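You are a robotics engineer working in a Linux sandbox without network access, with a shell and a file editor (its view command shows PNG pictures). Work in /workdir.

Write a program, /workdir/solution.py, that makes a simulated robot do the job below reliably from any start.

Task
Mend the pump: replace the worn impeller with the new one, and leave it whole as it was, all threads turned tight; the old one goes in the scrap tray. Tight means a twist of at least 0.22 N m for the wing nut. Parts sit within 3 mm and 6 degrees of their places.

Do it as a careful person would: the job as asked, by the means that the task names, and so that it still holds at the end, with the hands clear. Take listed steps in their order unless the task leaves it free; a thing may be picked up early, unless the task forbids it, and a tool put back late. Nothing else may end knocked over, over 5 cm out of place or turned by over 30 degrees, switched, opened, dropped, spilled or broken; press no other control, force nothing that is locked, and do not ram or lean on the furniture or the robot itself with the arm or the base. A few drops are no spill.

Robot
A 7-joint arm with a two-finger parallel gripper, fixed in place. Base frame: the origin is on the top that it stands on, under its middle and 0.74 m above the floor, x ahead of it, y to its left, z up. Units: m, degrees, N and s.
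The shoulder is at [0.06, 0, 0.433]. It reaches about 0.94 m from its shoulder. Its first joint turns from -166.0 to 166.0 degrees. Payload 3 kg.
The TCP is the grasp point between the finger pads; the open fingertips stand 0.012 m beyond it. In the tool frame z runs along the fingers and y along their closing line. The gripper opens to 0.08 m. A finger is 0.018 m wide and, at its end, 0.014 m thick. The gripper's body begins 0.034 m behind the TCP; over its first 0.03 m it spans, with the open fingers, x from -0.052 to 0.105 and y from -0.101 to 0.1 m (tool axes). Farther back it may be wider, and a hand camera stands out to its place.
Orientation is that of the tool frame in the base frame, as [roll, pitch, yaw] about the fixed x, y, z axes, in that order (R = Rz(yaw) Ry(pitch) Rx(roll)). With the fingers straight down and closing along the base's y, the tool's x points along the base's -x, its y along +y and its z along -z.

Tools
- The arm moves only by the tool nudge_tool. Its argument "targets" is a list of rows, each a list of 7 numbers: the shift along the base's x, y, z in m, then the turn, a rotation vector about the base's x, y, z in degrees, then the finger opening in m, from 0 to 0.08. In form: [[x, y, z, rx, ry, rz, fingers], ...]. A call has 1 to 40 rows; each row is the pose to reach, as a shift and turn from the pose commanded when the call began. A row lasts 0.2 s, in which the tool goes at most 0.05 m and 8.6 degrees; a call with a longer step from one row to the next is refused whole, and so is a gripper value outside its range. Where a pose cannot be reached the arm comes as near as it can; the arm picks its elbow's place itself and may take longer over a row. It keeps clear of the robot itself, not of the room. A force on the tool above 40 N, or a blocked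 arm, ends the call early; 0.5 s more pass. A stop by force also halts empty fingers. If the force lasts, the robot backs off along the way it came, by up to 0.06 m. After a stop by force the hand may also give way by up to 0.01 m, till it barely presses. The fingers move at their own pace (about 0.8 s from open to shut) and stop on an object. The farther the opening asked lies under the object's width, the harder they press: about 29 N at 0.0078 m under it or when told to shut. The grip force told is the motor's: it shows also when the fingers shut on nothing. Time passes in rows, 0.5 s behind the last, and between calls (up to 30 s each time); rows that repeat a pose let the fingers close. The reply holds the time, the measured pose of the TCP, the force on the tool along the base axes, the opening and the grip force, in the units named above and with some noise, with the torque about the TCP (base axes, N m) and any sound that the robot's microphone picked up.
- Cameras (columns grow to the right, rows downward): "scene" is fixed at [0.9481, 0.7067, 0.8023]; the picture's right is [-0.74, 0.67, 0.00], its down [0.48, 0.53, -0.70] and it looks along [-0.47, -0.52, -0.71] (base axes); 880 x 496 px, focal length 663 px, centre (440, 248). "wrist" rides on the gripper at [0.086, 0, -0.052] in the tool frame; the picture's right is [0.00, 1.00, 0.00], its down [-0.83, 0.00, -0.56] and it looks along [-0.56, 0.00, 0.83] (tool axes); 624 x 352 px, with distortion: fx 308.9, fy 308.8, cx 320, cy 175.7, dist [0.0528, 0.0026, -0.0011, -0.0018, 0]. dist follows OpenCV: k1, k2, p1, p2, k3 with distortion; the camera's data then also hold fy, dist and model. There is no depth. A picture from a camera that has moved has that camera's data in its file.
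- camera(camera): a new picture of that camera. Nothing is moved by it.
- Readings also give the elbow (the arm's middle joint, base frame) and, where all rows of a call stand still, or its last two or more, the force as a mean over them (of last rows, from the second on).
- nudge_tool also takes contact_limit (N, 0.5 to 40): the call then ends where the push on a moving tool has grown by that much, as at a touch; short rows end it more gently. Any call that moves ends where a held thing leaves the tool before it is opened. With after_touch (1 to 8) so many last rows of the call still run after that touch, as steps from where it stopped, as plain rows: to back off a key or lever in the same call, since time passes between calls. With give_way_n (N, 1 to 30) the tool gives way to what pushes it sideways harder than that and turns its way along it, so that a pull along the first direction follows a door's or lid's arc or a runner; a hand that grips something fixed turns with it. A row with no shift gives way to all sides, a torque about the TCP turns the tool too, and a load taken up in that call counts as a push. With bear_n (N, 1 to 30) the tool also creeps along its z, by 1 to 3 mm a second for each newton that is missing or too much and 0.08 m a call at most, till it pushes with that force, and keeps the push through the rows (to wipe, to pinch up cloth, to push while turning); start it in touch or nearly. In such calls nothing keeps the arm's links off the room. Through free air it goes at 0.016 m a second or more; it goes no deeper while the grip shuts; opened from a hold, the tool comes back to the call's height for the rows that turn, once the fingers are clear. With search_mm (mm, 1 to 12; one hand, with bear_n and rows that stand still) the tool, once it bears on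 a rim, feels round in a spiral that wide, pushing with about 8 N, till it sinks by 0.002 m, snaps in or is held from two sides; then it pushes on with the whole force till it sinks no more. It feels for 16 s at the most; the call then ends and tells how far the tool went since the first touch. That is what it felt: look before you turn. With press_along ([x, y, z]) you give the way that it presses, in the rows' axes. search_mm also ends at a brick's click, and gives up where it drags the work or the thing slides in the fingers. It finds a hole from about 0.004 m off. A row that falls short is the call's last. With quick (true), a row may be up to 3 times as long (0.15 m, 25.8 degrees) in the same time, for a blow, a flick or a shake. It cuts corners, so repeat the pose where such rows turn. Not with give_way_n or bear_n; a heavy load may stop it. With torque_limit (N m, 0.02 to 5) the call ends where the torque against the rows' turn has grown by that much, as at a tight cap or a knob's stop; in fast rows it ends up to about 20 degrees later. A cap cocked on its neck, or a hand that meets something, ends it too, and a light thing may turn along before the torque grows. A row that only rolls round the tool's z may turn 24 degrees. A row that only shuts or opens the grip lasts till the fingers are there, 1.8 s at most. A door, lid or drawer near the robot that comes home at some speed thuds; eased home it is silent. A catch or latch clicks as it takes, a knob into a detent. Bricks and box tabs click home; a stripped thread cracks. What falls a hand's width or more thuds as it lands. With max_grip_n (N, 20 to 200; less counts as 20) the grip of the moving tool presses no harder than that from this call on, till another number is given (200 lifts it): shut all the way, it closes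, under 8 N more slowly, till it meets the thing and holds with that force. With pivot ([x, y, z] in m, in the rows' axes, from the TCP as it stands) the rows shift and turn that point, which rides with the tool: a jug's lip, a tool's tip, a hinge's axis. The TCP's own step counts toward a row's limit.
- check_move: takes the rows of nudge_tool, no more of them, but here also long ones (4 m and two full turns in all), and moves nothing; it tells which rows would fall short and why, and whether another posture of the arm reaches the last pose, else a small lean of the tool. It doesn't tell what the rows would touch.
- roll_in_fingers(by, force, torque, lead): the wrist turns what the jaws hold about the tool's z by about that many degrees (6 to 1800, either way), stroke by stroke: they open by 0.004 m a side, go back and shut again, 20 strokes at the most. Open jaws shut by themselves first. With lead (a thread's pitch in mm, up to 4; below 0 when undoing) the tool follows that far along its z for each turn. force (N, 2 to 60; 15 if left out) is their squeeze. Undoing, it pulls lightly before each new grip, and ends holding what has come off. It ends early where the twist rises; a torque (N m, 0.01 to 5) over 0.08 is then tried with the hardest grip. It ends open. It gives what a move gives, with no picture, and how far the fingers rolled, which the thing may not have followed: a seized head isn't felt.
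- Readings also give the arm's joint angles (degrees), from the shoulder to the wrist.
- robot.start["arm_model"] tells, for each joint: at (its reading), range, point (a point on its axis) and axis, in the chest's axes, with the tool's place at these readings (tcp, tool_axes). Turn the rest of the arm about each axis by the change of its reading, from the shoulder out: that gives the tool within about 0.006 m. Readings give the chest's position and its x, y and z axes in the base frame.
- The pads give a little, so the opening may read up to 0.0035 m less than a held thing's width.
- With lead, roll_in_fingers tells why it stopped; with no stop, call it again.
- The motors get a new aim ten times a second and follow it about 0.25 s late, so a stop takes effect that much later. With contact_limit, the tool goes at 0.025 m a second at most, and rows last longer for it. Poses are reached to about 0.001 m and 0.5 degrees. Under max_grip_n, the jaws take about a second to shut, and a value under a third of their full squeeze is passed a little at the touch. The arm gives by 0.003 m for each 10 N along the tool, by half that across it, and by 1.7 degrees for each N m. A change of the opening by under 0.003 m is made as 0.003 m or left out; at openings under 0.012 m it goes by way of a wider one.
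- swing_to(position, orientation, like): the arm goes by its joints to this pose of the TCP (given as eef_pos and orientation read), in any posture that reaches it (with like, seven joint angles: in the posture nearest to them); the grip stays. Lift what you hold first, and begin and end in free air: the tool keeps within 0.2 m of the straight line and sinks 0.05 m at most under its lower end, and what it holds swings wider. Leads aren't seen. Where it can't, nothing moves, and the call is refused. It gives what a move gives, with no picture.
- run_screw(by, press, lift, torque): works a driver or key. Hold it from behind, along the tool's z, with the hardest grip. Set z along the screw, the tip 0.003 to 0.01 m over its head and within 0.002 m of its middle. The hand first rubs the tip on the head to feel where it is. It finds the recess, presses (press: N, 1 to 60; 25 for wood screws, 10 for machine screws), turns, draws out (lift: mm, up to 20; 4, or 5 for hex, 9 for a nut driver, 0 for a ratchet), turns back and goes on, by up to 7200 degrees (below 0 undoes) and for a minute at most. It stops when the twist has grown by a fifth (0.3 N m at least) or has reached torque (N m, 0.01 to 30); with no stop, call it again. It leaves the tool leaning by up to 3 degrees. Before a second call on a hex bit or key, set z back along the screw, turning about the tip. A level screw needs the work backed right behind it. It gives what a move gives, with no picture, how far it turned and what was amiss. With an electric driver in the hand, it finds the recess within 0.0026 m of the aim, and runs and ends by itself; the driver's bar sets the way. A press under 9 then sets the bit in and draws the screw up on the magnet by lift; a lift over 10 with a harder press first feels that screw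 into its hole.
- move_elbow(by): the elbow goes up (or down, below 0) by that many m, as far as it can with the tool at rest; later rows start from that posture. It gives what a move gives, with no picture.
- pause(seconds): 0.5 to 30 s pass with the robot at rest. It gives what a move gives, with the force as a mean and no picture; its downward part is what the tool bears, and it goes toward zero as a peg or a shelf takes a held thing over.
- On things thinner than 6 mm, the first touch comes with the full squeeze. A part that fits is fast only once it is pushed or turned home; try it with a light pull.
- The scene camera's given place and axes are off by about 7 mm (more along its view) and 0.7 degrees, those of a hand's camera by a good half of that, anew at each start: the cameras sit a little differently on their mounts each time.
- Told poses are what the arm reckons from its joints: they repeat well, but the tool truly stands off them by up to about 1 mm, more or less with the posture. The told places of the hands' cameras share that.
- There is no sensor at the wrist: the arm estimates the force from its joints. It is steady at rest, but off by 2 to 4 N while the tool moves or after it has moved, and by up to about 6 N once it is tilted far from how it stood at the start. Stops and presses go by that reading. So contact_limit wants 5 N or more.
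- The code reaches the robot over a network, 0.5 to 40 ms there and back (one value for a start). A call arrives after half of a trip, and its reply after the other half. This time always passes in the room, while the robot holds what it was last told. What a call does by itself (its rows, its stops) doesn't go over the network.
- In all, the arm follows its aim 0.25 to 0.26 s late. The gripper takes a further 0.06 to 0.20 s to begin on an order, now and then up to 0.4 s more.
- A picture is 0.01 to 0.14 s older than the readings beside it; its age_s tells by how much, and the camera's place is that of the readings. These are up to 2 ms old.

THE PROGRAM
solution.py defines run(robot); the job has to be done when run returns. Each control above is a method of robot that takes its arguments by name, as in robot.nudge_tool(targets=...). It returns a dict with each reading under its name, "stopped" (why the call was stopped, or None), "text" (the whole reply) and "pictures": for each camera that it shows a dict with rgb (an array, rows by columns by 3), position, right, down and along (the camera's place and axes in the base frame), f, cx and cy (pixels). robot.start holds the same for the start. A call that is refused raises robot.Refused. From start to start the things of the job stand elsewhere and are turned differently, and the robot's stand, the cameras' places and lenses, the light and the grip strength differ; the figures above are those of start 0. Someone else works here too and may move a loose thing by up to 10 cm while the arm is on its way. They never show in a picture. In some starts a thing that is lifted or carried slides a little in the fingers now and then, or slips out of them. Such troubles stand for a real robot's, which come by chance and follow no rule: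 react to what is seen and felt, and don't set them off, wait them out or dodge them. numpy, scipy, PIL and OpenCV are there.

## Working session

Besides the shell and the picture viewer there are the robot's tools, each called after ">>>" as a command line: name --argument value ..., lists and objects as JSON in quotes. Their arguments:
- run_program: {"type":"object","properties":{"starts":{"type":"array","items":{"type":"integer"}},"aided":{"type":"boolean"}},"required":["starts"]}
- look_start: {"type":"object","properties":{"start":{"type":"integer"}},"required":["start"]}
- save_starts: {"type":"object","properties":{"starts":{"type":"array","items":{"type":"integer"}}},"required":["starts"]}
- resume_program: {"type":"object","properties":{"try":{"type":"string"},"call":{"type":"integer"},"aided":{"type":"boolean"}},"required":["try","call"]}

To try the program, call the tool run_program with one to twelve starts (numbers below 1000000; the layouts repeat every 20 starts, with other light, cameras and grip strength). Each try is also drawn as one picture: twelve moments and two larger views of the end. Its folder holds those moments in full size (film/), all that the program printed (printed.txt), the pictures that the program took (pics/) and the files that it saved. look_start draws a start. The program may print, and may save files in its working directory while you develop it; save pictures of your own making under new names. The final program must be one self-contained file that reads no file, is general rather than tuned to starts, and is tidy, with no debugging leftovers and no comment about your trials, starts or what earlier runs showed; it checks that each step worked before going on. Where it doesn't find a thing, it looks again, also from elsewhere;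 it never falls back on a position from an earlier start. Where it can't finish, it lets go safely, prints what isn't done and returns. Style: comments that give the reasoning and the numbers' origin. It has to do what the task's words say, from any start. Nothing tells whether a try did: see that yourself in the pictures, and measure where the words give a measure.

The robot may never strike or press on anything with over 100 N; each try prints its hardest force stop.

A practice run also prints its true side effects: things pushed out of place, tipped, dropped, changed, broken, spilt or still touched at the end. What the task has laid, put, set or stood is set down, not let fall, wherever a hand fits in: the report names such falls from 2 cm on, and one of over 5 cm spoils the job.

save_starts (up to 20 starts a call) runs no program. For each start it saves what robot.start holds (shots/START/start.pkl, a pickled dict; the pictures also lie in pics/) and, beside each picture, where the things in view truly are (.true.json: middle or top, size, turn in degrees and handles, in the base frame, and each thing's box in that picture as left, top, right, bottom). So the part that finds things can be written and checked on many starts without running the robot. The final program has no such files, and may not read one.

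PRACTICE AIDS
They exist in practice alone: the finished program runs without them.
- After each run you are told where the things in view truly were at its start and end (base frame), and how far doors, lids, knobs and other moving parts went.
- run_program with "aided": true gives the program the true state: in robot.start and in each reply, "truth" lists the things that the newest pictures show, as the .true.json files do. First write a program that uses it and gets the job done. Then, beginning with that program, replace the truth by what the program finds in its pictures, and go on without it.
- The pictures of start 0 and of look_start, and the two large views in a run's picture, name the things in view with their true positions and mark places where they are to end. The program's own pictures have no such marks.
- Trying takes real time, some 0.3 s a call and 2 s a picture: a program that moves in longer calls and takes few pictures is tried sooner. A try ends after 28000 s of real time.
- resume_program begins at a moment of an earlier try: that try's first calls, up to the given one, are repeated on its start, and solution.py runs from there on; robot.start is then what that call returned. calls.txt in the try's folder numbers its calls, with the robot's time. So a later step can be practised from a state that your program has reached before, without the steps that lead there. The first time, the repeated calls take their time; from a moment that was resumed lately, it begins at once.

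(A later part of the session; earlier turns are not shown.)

View /workdir/pics/a.png

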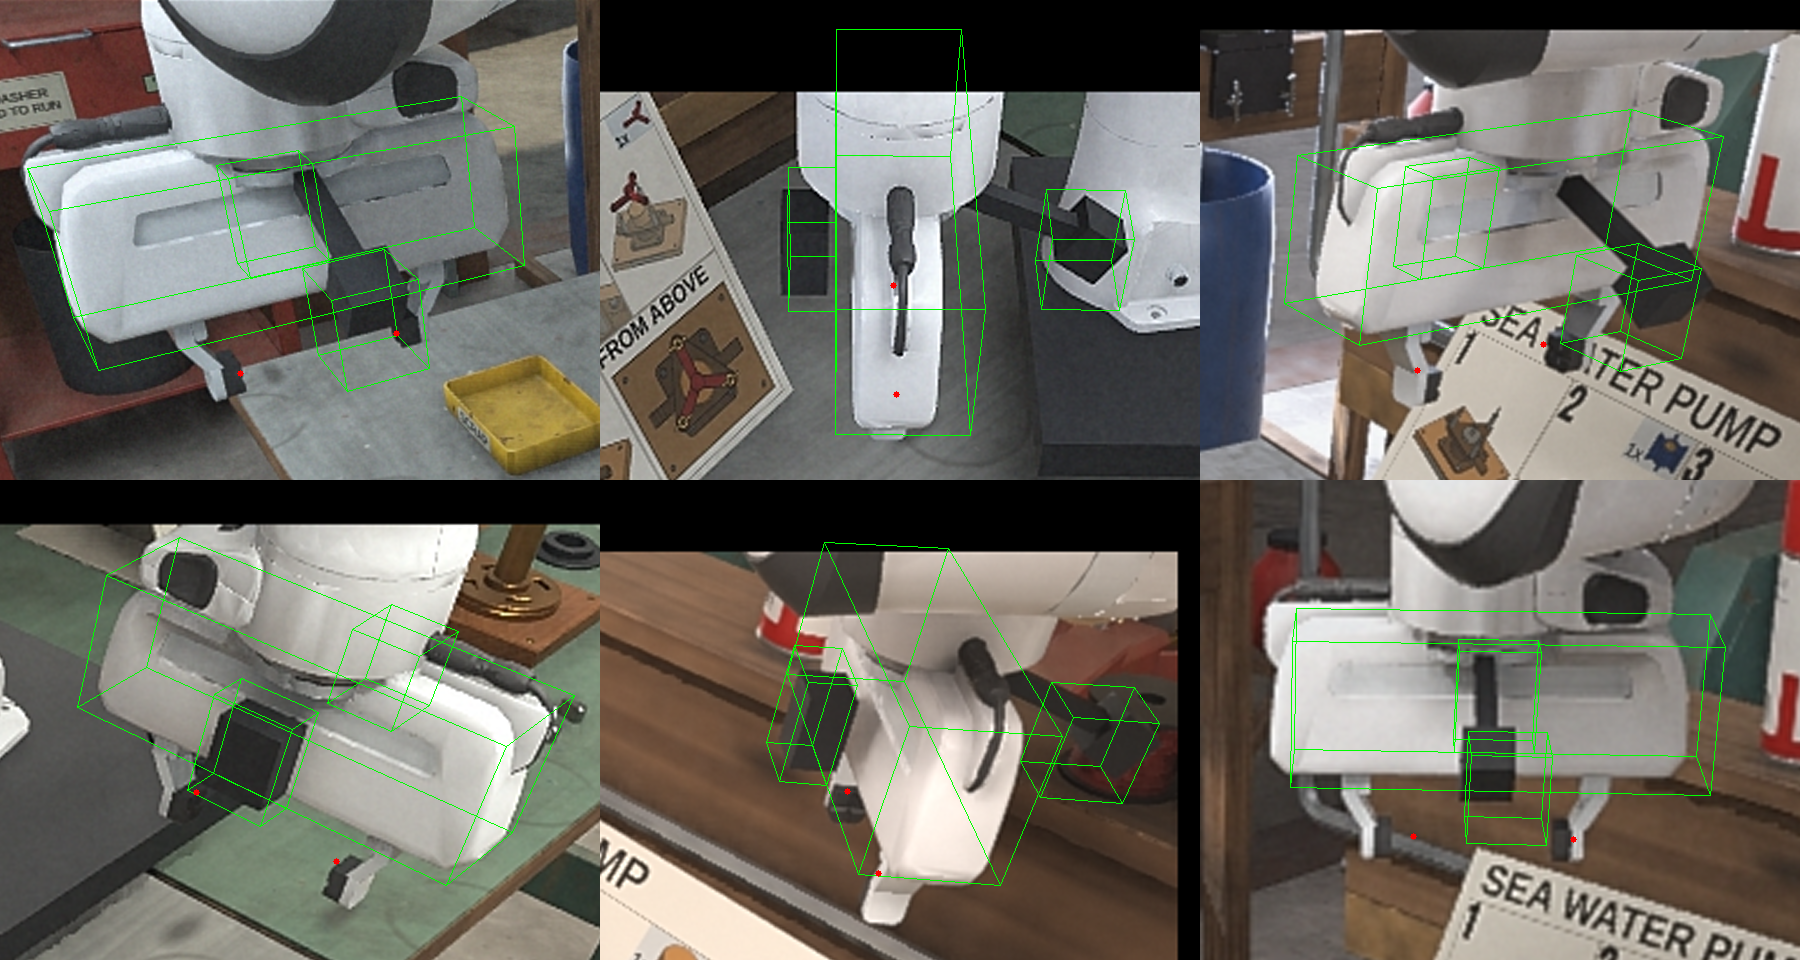

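View /workdir/pics/b.png

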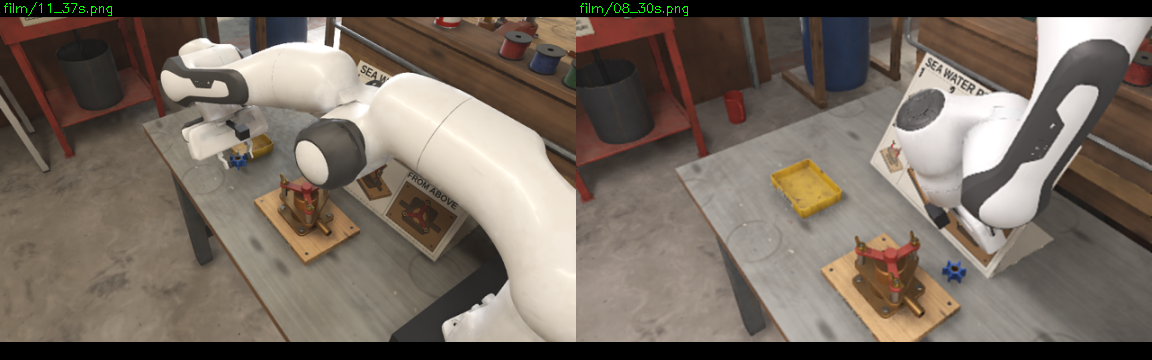

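```bash
cd /workdir; ls; ls dev runs; cat dev/p1_motion.py
```

```text
dev
pics
runs
shots
solution.py
start0
dev:
base.py
cam.py
dbg.py
mont.py
p1_motion.py
p2_room.py

runs:
002_start1
003_start1
004_start1
005_start1
006_start1
007_start1
008_start1
009_start1
010_start0
010_start11
010_start12
010_start15
010_start18
010_start19
010_start5
010_start6
import numpy as np
import cv2
from scipy.optimize import least_squares
from scipy.spatial.transform import Rotation as Rot

UP = np.array([0.0, 0.0, 1.0])


class Trouble(Exception):
    """A step did not work and cannot be put right."""


def wrap(angle, period=360.0):
    return (angle + period / 2) % period - period / 2


def heading(angle):
    return np.array([np.cos(np.radians(angle)), np.sin(np.radians(angle)), 0.0])


def angle_of(v):
    return float(np.degrees(np.arctan2(v[1], v[0])))


def spin(angle):
    return Rot.from_euler("z", angle, degrees=True).as_matrix()


def at_height(p, z):
    return np.array([p[0], p[1], z])


def flat_distance(p, q):
    return float(np.hypot(p[0] - q[0], p[1] - q[1]))


class Pose:
    """A place p and axes R."""

    def __init__(self, p, R=np.eye(3)):
        self.p, self.R = np.array(p, float), np.array(R, float)

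    def __call__(self, points):
        return np.asarray(points, float) @ self.R.T + self.p

    def __matmul__(self, other):
        return Pose(self(other.p), self.R @ other.R)

    def inverse(self):
        return Pose(-self.R.T @ self.p, self.R.T)

    def moved(self, shift=(0, 0, 0), turn=(0, 0, 0)):
        """Shifted, and turned about its own origin by a rotation vector in degrees."""
        return Pose(self.p + shift, Rot.from_rotvec(turn, degrees=True).as_matrix() @ self.R)

    @property
    def yaw(self):
        return angle_of(self.R[:, 0])

    @property
    def tilt(self):
        return float(np.degrees(np.arccos(np.clip(self.R[2, 2], -1, 1))))


# ---------------------------------------------------------------- the arm

SHOULDER = np.array([0.06, 0.0, 0.433])
CAMERA_IN_TOOL = np.array([0.086, 0.0, -0.052])
VIEW_IN_TOOL = np.array([-0.56, 0.0, 0.83])
FINGERTIP = 0.012          # the fingertips stand this far beyond the TCP
TRAVEL_Z = 0.16            # what hangs 0.03 under the TCP still clears the nuts' top at 0.118


def hand(p, yaw, lean=0.0):
    """Tool pose with the fingers down and the hand camera looking along the heading `yaw`.

    The jaws close across that heading. A lean tips the hand about the closing
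    line toward the heading, which raises the camera."""
    return Pose(p, spin(yaw) @ Rot.from_euler("y", lean, degrees=True).as_matrix() @ np.diag([-1.0, 1.0, -1.0]))


def hand_yaw(pose):
    return angle_of(pose.R[:, 1]) - 90.0


def bearing(p):
    return angle_of(np.asarray(p) - SHOULDER)


def wrist_turn(pose):
    """The hand's yaw against the arm's plane. The last joint allows -119 to 209, middle 45."""
    return wrap(hand_yaw(pose) - bearing(pose.p) - 45.0) + 45.0


class Kinematics:
    """The arm's chain, from robot.start["arm_model"]."""

    def __init__(self, start):
        model, chest = start["arm_model"], np.array(start["chest position"])
        self.zero, self.range = np.array(model["at"]), np.array(model["range"])
        self.points = np.array(model["point"]) + chest
        self.axes = np.array(model["axis"]) / np.linalg.norm(model["axis"], axis=1)[:, None]
        self.tool = Pose(np.array(model["tcp"]) + chest, Rot.from_matrix(np.array(model["tool_axes"]).T).as_matrix())

    def forward(self, joints):
        turns = Rot.from_rotvec(self.axes * (joints - self.zero)[:, None], degrees=True).as_matrix()
        link, points, axes = Pose(np.zeros(3)), [], []
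        for point, axis, R in zip(self.points, self.axes, turns):
            points.append(link(point))
            axes.append(link.R @ axis)
            link = link @ Pose(point - R @ point, R)
        return link @ self.tool, np.array(points), np.array(axes)

    def upright(self, pose):
        """Joint angles for a pose with the elbow up and the wrist unflipped, or None."""
        joints = np.array([bearing(pose.p), 30.0, 0.0, 130.0, 0.0, 20.0, -wrist_turn(pose)])
        weight = np.array([1, 1, 0.3, 1, 0.3, 1, 1])   # the two twisting joints move least
        for _ in range(40):
            tool, points, axes = self.forward(joints)
            error = np.r_[pose.p - tool.p, 0.3 * Rot.from_matrix(pose.R @ tool.R.T).as_rotvec()]
            if np.linalg.norm(error) < 3e-4:
                inside = np.all((joints > self.range[:, 0] + 3) & (joints < self.range[:, 1] - 3))
                return joints if inside else None
            J = np.vstack([np.cross(axes, tool.p - points).T, 0.3 * axes.T]) * weight
            step = np.degrees(weight * (J.T @ np.linalg.solve(J @ J.T + 1e-5 * np.eye(6), error)))
            joints = joints + step * min(1.0, 15.0 / np.abs(step).max())
        return None


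class Arm:
    """Moves of the tool, and its latest readings."""

    def __init__(self, robot):
        self.robot, self.reply = robot, robot.start
        self.kinematics = Kinematics(robot.start)
        self.opening = 0.08

    @property
    def pose(self):
        return Pose(self.reply["eef_pos"], Rot.from_euler("xyz", self.reply["orientation"], degrees=True).as_matrix())

    @property
    def p(self):
        return np.array(self.reply["eef_pos"])

    @property
    def width(self):
        return self.reply["width"]

    @property
    def force(self):
        return np.array(self.reply.get("mean force") or self.reply["contact_force"])

    def call(self, tool, **arguments):
        self.reply = getattr(self.robot, tool)(**arguments)
        return self.reply["stopped"]

    def send(self, rows, **options):
        return self.call("nudge_tool", targets=[[float(v) for v in row] for row in rows], **options)

    def shift(self, by=(0, 0, 0), turn=0.0, step=0.02, turn_step=23.0, rest=0, **options):
        """Shift, and roll about the vertical, from the commanded pose. Returns why it stopped, or None."""
        by = np.array(by, float)
        n = max(1, int(np.ceil(max(np.linalg.norm(by) / step, abs(turn) / turn_step) - 1e-9)))
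        n = min(n, 40 - rest)
        rows = [[*(by * k / n), 0, 0, turn * k / n, self.opening] for k in range(1, n + 1)]
        return self.send(rows + rows[-1:] * rest, **options)

    def jaws(self, opening):
        self.opening = opening
        self.shift(max_grip_n=200)

    def follow(self, path, rest=1, **options):
        """Go through these poses, which lie a row's step apart at most."""
        here = self.pose
        for first in range(0, len(path), 38):
            part = path[first:first + 38]
            rows = [[*(q.p - here.p), *Rot.from_matrix(q.R @ here.R.T).as_rotvec(degrees=True), self.opening]
                    for q in part]
            if self.send(rows + rows[-1:] * rest, **options):
                return self.reply["stopped"]
            here = part[-1]
        return None

    def line(self, goal, step=0.03, **options):
        """Straight to a pose by the shortest turn."""
        here = self.pose
        shift, turn = goal.p - here.p, Rot.from_matrix(goal.R @ here.R.T).as_rotvec(degrees=True)
        n = max(1, int(np.ceil(max(np.linalg.norm(shift) / step, np.linalg.norm(turn) / 8.0))))
        return self.follow([here.moved(shift * k / n, turn * k / n) for k in range(1, n + 1)], **options)

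    def miss(self, goal):
        here = self.pose
        return np.linalg.norm(goal.p - here.p), np.degrees(Rot.from_matrix(goal.R @ here.R.T).magnitude())

    def settle(self, goal):
        """Trim out what the joints' friction has left over, as the fits have about 1 mm of play."""
        for _ in range(3):
            distance, angle = self.miss(goal)
            if distance < 0.00045 and angle < 0.5:
                break
            self.line(goal)

    def rise(self, z):
        if self.p[2] < z - 0.004 and self.line(Pose(at_height(self.p, z), self.pose.R), rest=0):
            raise Trouble("the hand was stopped on its way up")

    def arc(self, goal):
        """Rows round the shoulder to a pose. The hand turns the way that its last joint allows."""
        here = self.pose
        ends = []
        for q in (here, goal):
            lean = np.degrees(np.arctan2(q.R[2, 0], -q.R[2, 2]))
            ends.append(np.array([bearing(q.p), flat_distance(q.p, SHOULDER), q.p[2], wrist_turn(q), lean]))
        change = ends[1] - ends[0]
        length = np.linalg.norm([np.radians(change[0]) * max(ends[0][1], ends[1][1]), change[1], change[2]])
        n = max(1, int(np.ceil(max(length / 0.035, np.hypot(change[0] + change[3], change[4]) / 7.5))))
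        path = []
        for k in range(1, n + 1):
            b, r, z, turn, lean = ends[0] + change * k / n
            path.append(hand(at_height(SHOULDER + r * heading(b), z), b + turn, lean))
        return path

    def travel(self, goal, z=TRAVEL_Z):
        """Up to the height z, across, and straight down to a pose in free air."""
        self.rise(z)
        above = Pose(at_height(goal.p, max(z, goal.p[2])), goal.R)
        stopped = self.follow(self.arc(above), rest=0)
        if stopped or self.miss(above)[0] > 0.006 or self.miss(above)[1] > 3:
            raise Trouble("the arm did not get across: %s" % stopped)
        self.raise_elbow()
        if self.line(goal) or self.miss(goal)[0] > 0.006:
            raise Trouble("the arm did not get down to its place")

    def raise_elbow(self):
        """Near the base the elbow drifts sideways and in the end flips the wrist, which then can't reach out."""
        if abs(self.reply["joint angles"][4]) > 35:
            self.call("move_elbow", by=0.2)
```

```bash
cd /workdir; cat dev/p2_room.py; cat dev/dbg.py; cat dev/cam.py; cat dev/mont.py; cat dev/base.py
```

```text
# ---------------------------------------------------------------- room for the hand

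def block_points(x, y, z, gap=0.012):
    """Points on the skin of a box."""
    axes = [np.linspace(lo, hi, max(2, int(np.ceil((hi - lo) / gap)) + 1)) for lo, hi in (x, y, z)]
    grid = np.stack(np.meshgrid(*axes, indexing="ij"), -1)
    skin = np.ones(grid.shape[:3], bool)
    skin[1:-1, 1:-1, 1:-1] = False
    return grid[skin]


# Body, the box on its back, the camera on its stalk, and the wrist. The outer bounds are
# those given for the gripper; the split into boxes is read off the scene pictures.
HAND_POINTS = np.vstack([
    block_points((-0.030, 0.030), (-0.101, 0.101), (-0.105, -0.034)),
    block_points((-0.052, -0.030), (-0.025, 0.025), (-0.095, -0.034)),
    block_points((0.065, 0.112), (-0.024, 0.024), (-0.085, -0.034)),
    block_points((0.030, 0.090), (-0.012, 0.012), (-0.125, -0.075)),
    block_points((-0.055, 0.055), (-0.055, 0.055), (-0.260, -0.105), gap=0.025)])


def finger_points(opening):
    """A finger is 0.018 wide, 0.014 thick at its end and about twice that at its root."""
    return np.array([[x, side * (opening / 2 + share * thick), z]
                     for z, thick in ((0.012, 0.014), (0.002, 0.014), (-0.010, 0.017), (-0.022, 0.023), (-0.034, 0.028))
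                     for side in (-1, 1) for share in (0, 0.5, 1) for x in (-0.009, 0, 0.009)])


def box(pose, x, y, z):
    """Distance function of a box with these bounds in the axes of a pose."""
    bounds, back = np.array([x, y, z]), pose.inverse()

    def distance(points):
        beyond = np.abs(back(points) - bounds.mean(1)) - (bounds[:, 1] - bounds[:, 0]) / 2
        return np.linalg.norm(np.maximum(beyond, 0), axis=-1) + np.minimum(beyond.max(-1), 0)
    return distance


def column(foot, radius, top):
    """Distance function of an upright cylinder."""
    def distance(points):
        beyond = np.stack([np.hypot(points[..., 0] - foot[0], points[..., 1] - foot[1]) - radius,
                           points[..., 2] - top], -1)
        return np.linalg.norm(np.maximum(beyond, 0), axis=-1) + np.minimum(beyond.max(-1), 0)
    return distance


def clearance(points, obstacles):
    return min(float(distance(points).min()) for distance in obstacles)


# The plate that the robot is bolted to, measured in the scene pictures.
STAND = box(Pose(np.zeros(3)), (-0.21, 0.145), (-0.14, 0.22), (0.0, 0.105))


import pickle
def dump(arm, name, cam='wrist', **extra):
    r = arm.robot.camera(camera=cam)
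    p = r['pictures'][cam]
    pickle.dump({'pic': p, 'p': arm.p, 'R': arm.pose.R, 'truth': r.get('truth'), 'w': arm.width, 'j': arm.reply['joint angles'], **extra}, open(f'{name}.pkl', 'wb'))
    return r
def thing(r, name):
    return next((t for t in r.get('truth') or [] if t['name'] == name), None)
def show(arm, tag=''):
    l = arm.reply
    print(tag, np.round(arm.p * 1000, 1).tolist(), 'yaw %.1f' % wrap(hand_yaw(arm.pose)), 'F', np.round(arm.force, 1).tolist(), 'w %.1f' % (arm.width * 1000), 'j5,6', l['joint angles'][4:6], (l['stopped'] or '')[:70])
import numpy as np, cv2, pickle
def project(p, X):
    X = np.asarray(X, float); d = X - p['position']
    x = d @ p['right']; y = d @ p['down']; z = d @ p['along']
    x = x / z; y = y / z
    if 'dist' in p:
        k1, k2, p1, p2, k3 = p['dist']; r2 = x * x + y * y; f = 1 + r2 * (k1 + r2 * (k2 + r2 * k3))
        x, y = x * f + 2 * p1 * x * y + p2 * (r2 + 2 * x * x), y * f + p1 * (r2 + 2 * y * y) + 2 * p2 * x * y
    return np.stack([p['cx'] + p['f'] * x, p['cy'] + p.get('fy', p['f']) * y], -1)
def ortho(p, c, half, z, res):
    g = np.arange(-half, half, res)
    X, Y = np.meshgrid(c[0] + g, c[1] - g)
    uv = project(p, np.stack([X, Y, np.full_like(X, z)], -1)).astype(np.float32)
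    return cv2.remap(p['rgb'], uv[..., 0], uv[..., 1], cv2.INTER_CUBIC)
import sys,cv2,numpy as np
# mont.py out cols scale files...
out,cols,sc=sys.argv[1],int(sys.argv[2]),float(sys.argv[3])
ims=[]
for f in sys.argv[4:]:
    crop=None
    if ':' in f:
        f,c=f.split(':'); crop=list(map(int,c.split(',')))
    im=cv2.imread(f)
    if crop: im=im[crop[1]:crop[3],crop[0]:crop[2]]
    im=cv2.resize(im,None,fx=sc,fy=sc,interpolation=cv2.INTER_CUBIC if sc>1 else cv2.INTER_AREA)
    cv2.putText(im,'/'.join(f.split('/')[-2:])[-34:],(3,12),0,0.42,(0,255,0),1)
    ims.append(im)
h=max(i.shape[0] for i in ims);w=max(i.shape[1] for i in ims)
rows=(len(ims)+cols-1)//cols
W=np.zeros((rows*h,cols*w,3),np.uint8)
for k,i in enumerate(ims): W[k//cols*h:k//cols*h+i.shape[0],k%cols*w:k%cols*w+i.shape[1]]=i
cv2.imwrite(out,W)
import numpy as np, cv2, pickle
from scipy.spatial.transform import Rotation as Rot

def down(yaw, pitch=0.0):
    """tool down; yaw = direction in which the camera looks"""
    return Rot.from_euler('z', yaw, degrees=True) * Rot.from_euler('y', -pitch, degrees=True) * Rot.from_euler('xyz', [180, 0, 180], degrees=True)

class Arm:
    def __init__(s, robot):
        s.r = robot; s.last = robot.start; s.grip = 0.08 if robot.start['finger_force'] < 3 else 0.0; s.n = 0
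    @property
    def p(s): return np.array(s.last['eef_pos'])
    @property
    def R(s): return Rot.from_euler('xyz', s.last['orientation'], degrees=True)
    def show(s, tag=''):
        l = s.last
        x = [x[:150] for x in l['text'].split('\n') if x.split(':')[0] not in ('time', 'eef_pos', 'orientation', 'contact_force', 'torque', 'width', 'finger_force', 'joint angles', 'elbow', 'chest position', 'chest axes', 'mean force', "joints allow a turn about the tool's z of")]
        print(tag, np.round(np.array(l['eef_pos']) * 1000, 1).tolist(), 'yaw', round((l['orientation'][2] + 360) % 360 - 180, 1), 'F', l.get('mean force', l['contact_force']), 'Tz', l['torque'][2], 'w', round(l['width'] * 1000, 1), *x)
    def call(s, name, **k):
        s.last = getattr(s.r, name)(**k); return s.last
    def go(s, p=None, R=None, grip=None, step=0.04, turn=8.0, hold=0, **k):
        if grip is not None: s.grip = grip
        d = np.zeros(3) if p is None else np.array(p) - s.p
        w = np.zeros(3) if R is None else (R * s.R.inv()).as_rotvec(degrees=True)
        n = max(1, int(np.ceil(max(np.linalg.norm(d) / step, np.linalg.norm(w) / turn))))
        while n > 0:
            m = min(n, 40 - hold)
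            rows = [[*(d * (i + 1) / n), *(w * (i + 1) / n), s.grip] for i in range(m)]
            if m == n: rows += [rows[-1]] * hold
            s.call('nudge_tool', targets=[[float(x) for x in r] for r in rows], **k)
            if s.last['stopped']: break
            d = d * (n - m) / n; w = w * (n - m) / n; n -= m
        return s.last
    def pic(s, name, cam='wrist'):
        r = s.r.camera(camera=cam)
        p = r['pictures'][cam]
        pickle.dump({'pic': p, 'p': s.p, 'R': s.R.as_matrix(), 'truth': r.get('truth'), 'last': {k: v for k, v in s.last.items() if k != 'pictures'}}, open(f'{name}.pkl', 'wb'))
        cv2.imwrite(f'{name}.png', p['rgb'][..., ::-1])
        return p
    def look(s, target, dist, yaw, pitch=0):
        R = down(yaw, pitch)
        cam = np.array(target) - dist * R.apply([-0.56, 0, 0.83])
        return s.go(cam - R.apply([0.086, 0, -0.052]), R, hold=1)

def truth(a, name=None, cam='scene'):
    t = a.r.camera(camera=cam)['truth']
    return [(x['name'], x.get('centre'), x['yaw'], x.get('tilt')) for x in t if name is None or name in x['name']]

def roll(a, deg, dz=0.0, step=20, hold=0, **k):
    n = int(np.ceil(abs(deg) / step))
    rows = [[0, 0, dz * (i + 1) / n, 0, 0, deg * (i + 1) / n, a.grip] for i in range(n)]
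    return a.call('nudge_tool', targets=rows + [rows[-1]] * hold, **k)

def grip(a, w, **k):
    a.grip = w
    return a.call('nudge_tool', targets=[[0, 0, 0, 0, 0, 0, w]], **k)

def rel(a, d, step=0.02, hold=0, **k):
    d = np.array(d, float)
    n = max(1, int(np.ceil(np.linalg.norm(d) / step)))
    rows = [[*(float(x) for x in d * (i + 1) / n), 0, 0, 0, a.grip] for i in range(n)]
    return a.call('nudge_tool', targets=rows + [rows[-1]] * hold, **k)

def over(a, p, yaw, z=0.15, grip=None):
    if a.p[2] < z - 0.003: a.go([*a.p[:2], z])
    a.go([p[0], p[1], z], down(yaw), grip=grip, hold=1)

class Kin:
    def __init__(s, m, chest):
        s.at = np.array(m['at']); s.pt = np.array(m['point']) + chest; s.ax = np.array(m['axis']); s.ax /= np.linalg.norm(s.ax, axis=1)[:, None]
        s.tcp = np.array(m['tcp']) + chest; s.R0 = Rot.from_matrix(np.array(m['tool_axes']).T).as_matrix(); s.rng = np.array(m['range'])
    def fk(s, q):
        R = np.eye(3); t = np.zeros(3); P = []; A = []
        for i in range(7):
            P.append(R @ s.pt[i] + t); A.append(R @ s.ax[i])
            Ri = Rot.from_rotvec(s.ax[i] * np.radians(q[i] - s.at[i])).as_matrix()
            t = t + R @ (s.pt[i] - Ri @ s.pt[i]); R = R @ Ri
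        return R @ s.tcp + t, R @ s.R0, np.array(P), np.array(A)
    def ik(s, p, R):
        b = np.degrees(np.arctan2(p[1], p[0] - 0.06)); x = -R.as_matrix()[:, 0]
        yaw = np.degrees(np.arctan2(x[1], x[0]))
        ref = np.array([b, 25, 0, 130, 0, 25, (b - yaw + 225) % 360 - 225]); q = ref.copy()
        W = np.array([1, 1, 0.3, 1, 0.3, 1, 1.0])
        for it in range(40):
            t, Rq, P, A = s.fk(q)
            e = np.r_[p - t, 0.3 * (R * Rot.from_matrix(Rq).inv()).as_rotvec()]
            if np.linalg.norm(e) < 1e-4: break
            J = np.vstack([np.cross(A, t - P).T, 0.3 * A.T]) * W
            dq = np.degrees(W * (J.T @ np.linalg.solve(J @ J.T + 1e-5 * np.eye(6), e)))
            q = q + dq * min(1, 15 / np.abs(dq).max())
        return q, np.linalg.norm(e)
```

```bash
cd /workdir; cat solution.py | tail -n 220; cat shots/0/pics/000_scene.true.json | head -c 3500; echo; cat shots/0/pics/000_scene.json
```

```text
    def pose(self):
        return Pose(self.reply["eef_pos"], Rot.from_euler("xyz", self.reply["orientation"], degrees=True).as_matrix())

    @property
    def p(self):
        return np.array(self.reply["eef_pos"])

    @property
    def width(self):
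        return self.reply["width"]

    @property
    def force(self):
        return np.array(self.reply.get("mean force") or self.reply["contact_force"])

    def call(self, tool, **arguments):
        self.reply = getattr(self.robot, tool)(**arguments)
        return self.reply["stopped"]

    def send(self, rows, **options):
        return self.call("nudge_tool", targets=[[float(v) for v in row] for row in rows], **options)

    def shift(self, by=(0, 0, 0), turn=0.0, step=0.02, turn_step=23.0, rest=0, **options):
        """Shift, and roll about the vertical, from the commanded pose. Returns why it stopped, or None."""
        by = np.array(by, float)
        n = max(1, int(np.ceil(max(np.linalg.norm(by) / step, abs(turn) / turn_step) - 1e-9)))
        n = min(n, 40 - rest)
        rows = [[*(by * k / n), 0, 0, turn * k / n, self.opening] for k in range(1, n + 1)]
        return self.send(rows + rows[-1:] * rest, **options)

    def jaws(self, opening):
        self.opening = opening
        self.shift(max_grip_n=200)

    def follow(self, path, rest=1, **options):
        """Go through these poses, which lie a row's step apart at most."""
        here = self.pose
        for first in range(0, len(path), 38):
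            part = path[first:first + 38]
            rows = [[*(q.p - here.p), *Rot.from_matrix(q.R @ here.R.T).as_rotvec(degrees=True), self.opening]
                    for q in part]
            if self.send(rows + rows[-1:] * rest, **options):
                return self.reply["stopped"]
            here = part[-1]
        return None

    def line(self, goal, step=0.03, **options):
        """Straight to a pose by the shortest turn."""
        here = self.pose
        shift, turn = goal.p - here.p, Rot.from_matrix(goal.R @ here.R.T).as_rotvec(degrees=True)
        n = max(1, int(np.ceil(max(np.linalg.norm(shift) / step, np.linalg.norm(turn) / 8.0))))
        return self.follow([here.moved(shift * k / n, turn * k / n) for k in range(1, n + 1)], **options)

    def miss(self, goal):
        here = self.pose
        return np.linalg.norm(goal.p - here.p), np.degrees(Rot.from_matrix(goal.R @ here.R.T).magnitude())

    def settle(self, goal):
        """Trim out what the joints' friction has left over, as the fits have about 1 mm of play."""
        for _ in range(3):
            distance, angle = self.miss(goal)
            if distance < 0.00045 and angle < 0.5:
                break
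            self.line(goal)

    def rise(self, z):
        if self.p[2] < z - 0.004 and self.line(Pose(at_height(self.p, z), self.pose.R), rest=0):
            raise Trouble("the hand was stopped on its way up")

    def arc(self, goal):
        """Rows round the shoulder to a pose. The hand turns the way that its last joint allows."""
        here = self.pose
        ends = []
        for q in (here, goal):
            lean = np.degrees(np.arctan2(q.R[2, 0], -q.R[2, 2]))
            ends.append(np.array([bearing(q.p), flat_distance(q.p, SHOULDER), q.p[2], wrist_turn(q), lean]))
        change = ends[1] - ends[0]
        length = np.linalg.norm([np.radians(change[0]) * max(ends[0][1], ends[1][1]), change[1], change[2]])
        n = max(1, int(np.ceil(max(length / 0.035, np.hypot(change[0] + change[3], change[4]) / 7.5))))
        path = []
        for k in range(1, n + 1):
            b, r, z, turn, lean = ends[0] + change * k / n
            path.append(hand(at_height(SHOULDER + r * heading(b), z), b + turn, lean))
        return path

    def travel(self, goal, z=TRAVEL_Z):
        """Up to the height z, across, and straight down to a pose in free air."""
        self.rise(z)
        above = Pose(at_height(goal.p, max(z, goal.p[2])), goal.R)
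        stopped = self.follow(self.arc(above), rest=0)
        if stopped or self.miss(above)[0] > 0.006 or self.miss(above)[1] > 3:
            raise Trouble("the arm did not get across: %s" % stopped)
        self.raise_elbow()
        if self.line(goal) or self.miss(goal)[0] > 0.006:
            raise Trouble("the arm did not get down to its place")

    def raise_elbow(self):
        """Near the base the elbow drifts sideways and in the end flips the wrist, which then can't reach out."""
        if abs(self.reply["joint angles"][4]) > 35:
            self.call("move_elbow", by=0.2)


# ---------------------------------------------------------------- room for the hand

def block_points(x, y, z, gap=0.012):
    """Points on the skin of a box."""
    axes = [np.linspace(lo, hi, max(2, int(np.ceil((hi - lo) / gap)) + 1)) for lo, hi in (x, y, z)]
    grid = np.stack(np.meshgrid(*axes, indexing="ij"), -1)
    skin = np.ones(grid.shape[:3], bool)
    skin[1:-1, 1:-1, 1:-1] = False
    return grid[skin]


# Body, the box on its back, the camera on its stalk, and the wrist. The outer bounds are
# those given for the gripper; the split into boxes is read off the scene pictures.
HAND_POINTS = np.vstack([
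    block_points((-0.030, 0.030), (-0.101, 0.101), (-0.105, -0.034)),
    block_points((-0.052, -0.030), (-0.025, 0.025), (-0.095, -0.034)),
    block_points((0.065, 0.112), (-0.024, 0.024), (-0.085, -0.034)),
    block_points((0.030, 0.090), (-0.012, 0.012), (-0.125, -0.075)),
    block_points((-0.055, 0.055), (-0.055, 0.055), (-0.260, -0.105), gap=0.025)])


def finger_points(opening):
    """A finger is 0.018 wide, 0.014 thick at its end and about twice that at its root."""
    return np.array([[x, side * (opening / 2 + share * thick), z]
                     for z, thick in ((0.012, 0.014), (0.002, 0.014), (-0.010, 0.017), (-0.022, 0.023), (-0.034, 0.028))
                     for side in (-1, 1) for share in (0, 0.5, 1) for x in (-0.009, 0, 0.009)])


def box(pose, x, y, z):
    """Distance function of a box with these bounds in the axes of a pose."""
    bounds, back = np.array([x, y, z]), pose.inverse()

    def distance(points):
        beyond = np.abs(back(points) - bounds.mean(1)) - (bounds[:, 1] - bounds[:, 0]) / 2
        return np.linalg.norm(np.maximum(beyond, 0), axis=-1) + np.minimum(beyond.max(-1), 0)
    return distance


def column(foot, radius, top):
    """Distance function of an upright cylinder."""
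    def distance(points):
        beyond = np.stack([np.hypot(points[..., 0] - foot[0], points[..., 1] - foot[1]) - radius,
                           points[..., 2] - top], -1)
        return np.linalg.norm(np.maximum(beyond, 0), axis=-1) + np.minimum(beyond.max(-1), 0)
    return distance


def clearance(points, obstacles):
    return min(float(distance(points).min()) for distance in obstacles)


# The plate that the robot is bolted to, measured in the scene pictures.
STAND = box(Pose(np.zeros(3)), (-0.21, 0.145), (-0.14, 0.22), (0.0, 0.105))


import pickle
def dump(arm, name, cam='wrist', **extra):
    r = arm.robot.camera(camera=cam)
    p = r['pictures'][cam]
    pickle.dump({'pic': p, 'p': arm.p, 'R': arm.pose.R, 'truth': r.get('truth'), 'w': arm.width, 'j': arm.reply['joint angles'], **extra}, open(f'{name}.pkl', 'wb'))
    return r
def thing(r, name):
    return next((t for t in r.get('truth') or [] if t['name'] == name), None)
def show(arm, tag=''):
    l = arm.reply
    print(tag, np.round(arm.p * 1000, 1).tolist(), 'yaw %.1f' % wrap(hand_yaw(arm.pose)), 'F', np.round(arm.force, 1).tolist(), 'w %.1f' % (arm.width * 1000), 'j5,6', l['joint angles'][4:6], (l['stopped'] or '')[:70])

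def view(target, dist, yaw, lean=0):
    h = hand(np.zeros(3), yaw, lean)
    return Pose(np.array(target) - h.R @ (CAMERA_IN_TOOL + dist * VIEW_IN_TOOL), h.R)

def run(robot):
    a = Arm(robot)
    cup = thing(robot.start, 'impeller cup')
    P = Pose(at_height(cup['centre'], 0), spin(cup['yaw'] - 180)); b = bearing(P.p)
    a.travel(view(P.p, 0.42, b, 34), z=0.36); r = dump(a, 'over0'); show(a, 'over')
    new = thing(r, 'new impeller') or thing(robot.start, 'new impeller')
    for k, (yaw, lean) in enumerate([(b - 60, 0), (b + 10, 30), (b + 60, 0), (b + 150, 0)]):
        a.travel(view(P([0, 0, 0.1]), 0.17, yaw, lean), z=0.17); dump(a, f'cal{k}'); show(a, 'cal')
    obstacles = [STAND, box(P, (-0.1, 0.1), (-0.07, 0.07), (0, 0.015)), column(P.p, 0.045, 0.12), box(P, (-0.085, 0.085), (-0.01, 0.01), (0, 0.045)),
                 box(P, (-0.25, 0.35), (-0.4, -0.22), (0.0, 0.27))] + [column(P(0.056 * heading(x)), 0.017, 0.12) for x in (30, 150, 270)]
    def plan(c, yaw0):
        best = None
        for k in range(6):
            for lean in (0, 15, -15, 25, -25, 35, -35):
                g = hand(at_height(c, 0.017), yaw0 + 30 + 60 * k, lean)
                pts = np.vstack([HAND_POINTS, finger_points(0.06)])
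                cl = min(clearance(g(pts) + UP * h, obstacles) for h in (0, 0.03, 0.06))
                q = a.kinematics.upright(g)
                if q is None or q[5] < -3: continue
                s = min(cl, 0.012) * 1000 - abs(lean) * 0.1 - abs(wrist_turn(g) - 20) * 0.01
                if best is None or s > best[0]: best = (s, g, lean, cl)
        return best
    spots = [P([0.18, 0.08, 0]), P([0.18, -0.06, 0])]
    c = new['centre']; yaw0 = new['yaw']
    for k in range(3):
        for t in range(3):
            s, g, lean, cl = plan(c, yaw0)
            a.opening = 0.06
            a.travel(Pose(at_height(g.p, 0.15), g.R)); r = dump(a, f'far{k}_{t}')
            n = thing(r, 'new impeller') or thing(robot.camera(camera='scene'), 'new impeller')
            if flat_distance(n['centre'], c) < 0.003:
                a.line(g.moved(UP * 0.04)); r = dump(a, f'near{k}_{t}'); n = thing(r, 'new impeller') or thing(robot.camera(camera='scene'), 'new impeller')
                if flat_distance(n['centre'], c) < 0.003: break
            print('MOVED', k, c, n['centre'], n['yaw'], a.reply['time']); c = n['centre']; yaw0 = n['yaw']
        a.line(g, contact_limit=12); a.jaws(0); show(a, f'grip lean {lean} cl {cl:.3f}')
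        def rel(tag):
            n = thing(dump(a, tag), 'new impeller')
            if n: print('   ', tag, np.round(a.pose.inverse()(n['centre']) * 1000).tolist(), 'yaw', round(wrap(n['yaw'] - hand_yaw(a.pose) - 30, 60)), 'tilt', n['tilt'], a.width, a.reply['stopped'] or '')
            else: print('   ', tag, 'not seen', a.width)
        rel(f'held{k}')
        a.travel(hand(P([0, 0, 0.17]), b, lean)); rel(f'carried{k}')
        if a.width < 0.03: print('LOST', thing(robot.camera(camera='scene'), 'new impeller')); return
        a.travel(hand(at_height(spots[k % 2], 0.035), b + 10 * k, lean)); rel(f'there{k}')
        if a.width < 0.03: print('LOST', thing(robot.camera(camera='scene'), 'new impeller')); return
        a.shift(UP * -0.021, step=0.004, rest=2); show(a, 'set')
        a.jaws(0.06); a.shift(UP * 0.05)
        n = thing(dump(a, f'left{k}'), 'new impeller'); c = n['centre']; yaw0 = n['yaw']
{"time_s": 0.0, "things": [{"name": "new impeller", "centre": [0.493, 0.064, 0.01], "size": [0.046, 0.042, 0.02], "yaw": -174.0, "tilt": 0, "foot_top_z": [0.0, 0.02], "box": [368, 237, 395, 262]}, {"name": "impeller cup", "centre": [0.48, 0.17, 0.076], "size": [0.058, 0.058, 0.032], "yaw": 180.0, "tilt": 0, "foot_top_z": [0.06, 0.092], "box": [410, 234, 448, 274]}, {"name": "clamp yoke", "centre": [0.48, 0.156, 0.105], "size": [0.117, 0.105, 0.024], "yaw": 180.0, "tilt": 0, "foot_top_z": [0.093, 0.117], "box": [398, 220, 472, 276]}, {"name": "wing nut", "centre": [0.48, 0.114, 0.109], "size": [0.034, 0.016, 0.018], "yaw": 180.0, "tilt": 0, "foot_top_z": [0.1, 0.118], "box": [395, 209, 413, 226]}, {"name": "wing nut", "centre": [0.529, 0.198, 0.109], "size": [0.034, 0.016, 0.018], "yaw": 180.0, "tilt": 0, "foot_top_z": [0.1, 0.118], "box": [406, 253, 426, 271]}, {"name":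 "wing nut", "centre": [0.432, 0.198, 0.109], "size": [0.034, 0.016, 0.018], "yaw": 180.0, "tilt": 0, "foot_top_z": [0.1, 0.118], "box": [456, 222, 474, 239]}, {"name": "pump scrap", "top": [0.81, 0.15, 0.004], "size": [0.144, 0.104], "yaw": 180.0}]}
{"position": [0.9481, 0.7067, 0.8023], "right": [-0.7399, 0.6727, 0.0], "down": [0.4801, 0.5281, -0.7004], "along": [-0.4712, -0.5182, -0.7137], "f": 662.7, "cx": 440.0, "cy": 248.0, "age_s": 0.049}
```

```bash
cd /workdir; ls runs/010_start0 runs/010_start5; ls runs/00[2-5]_start1; python3 dev/mont.py /tmp/m1.png 4 0.55 $(for i in 0 1 2 3 4 5 6 7 8 9 10 11 12 13 14 15 16 17 18 19; do echo shots/$i/pics/000_scene.png; done)
```

```text
runs/010_start0:
cal0.pkl
cal1.pkl
cal2.pkl
cal3.pkl
calls.txt
carried0.pkl
carried1.pkl
carried2.pkl
far0_0.pkl
far1_0.pkl
far2_0.pkl
film
film.png
held0.pkl
held1.pkl
held2.pkl
left0.pkl
left1.pkl
left2.pkl
near0_0.pkl
near1_0.pkl
near2_0.pkl
over0.pkl
pics
printed.txt
solution.py
there0.pkl
there1.pkl
there2.pkl

runs/010_start5:
cal0.pkl
cal1.pkl
cal2.pkl
cal3.pkl
calls.txt
carried0.pkl
carried1.pkl
carried2.pkl
far0_0.pkl
far1_0.pkl
far2_0.pkl
far2_1.pkl
film
film.png
held0.pkl
held1.pkl
held2.pkl
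left0.pkl
left1.pkl
left2.pkl
near0_0.pkl
near1_0.pkl
near2_0.pkl
near2_1.pkl
over0.pkl
pics
printed.txt
solution.py
there0.pkl
there1.pkl
there2.pkl
runs/002_start1:
calls.txt
film
film.png
i0.pkl
i0.png
i1.pkl
i1.png
leaf.pkl
leaf.png
leaf1.pkl
leaf1.png
leaf2.pkl
leaf2.png
p0.pkl
p0.png
p1.pkl
p1.png
p2.pkl
p2.png
p3.pkl
p3.png
p4.pkl
p4.png
p5.pkl
p5.png
pics
printed.txt
solution.py

runs/003_start1:
calls.txt
film
film.png
n0.pkl
n0.png
n1.pkl
n1.png
n2.pkl
n2.png
n3.pkl
n3.png
pics
printed.txt
solution.py

runs/004_start1:
c0.pkl
c0.png
c1.pkl
c1.png
c2.pkl
c2.png
c3.pkl
c3.png
c4.pkl
c4.png
calls.txt
film
film.png
parked0.pkl
parked0.png
parked1.pkl
parked1.png
parked2.pkl
parked2.png
pics
printed.txt
solution.py
w0.pkl
w0.png
w1.pkl
w1.png
w2.pkl
w2.png
y0.pkl
y0.png
y1.pkl
y1.png
y2.pkl
y2.png
y3.pkl
y3.png

runs/005_start1:
c0.pkl
c0.png
c1.pkl
c1.png
c2.pkl
c2.png
calls.txt
film
film.png
n0.pkl
n0.png
n1.pkl
n1.png
n2.pkl
n2.png
n3.pkl
n3.png
n4.pkl
n4.png
o0.pkl
o0.png
o1.pkl
o1.png
o2.pkl
o2.png
o3.pkl
o3.png
pics
printed.txt
s0.pkl
s0.png
s1.pkl
s1.png
s2.pkl
s2.png
solution.py
y0.pkl
y0.png
y1.pkl
y1.png
y2.pkl
y2.png
```

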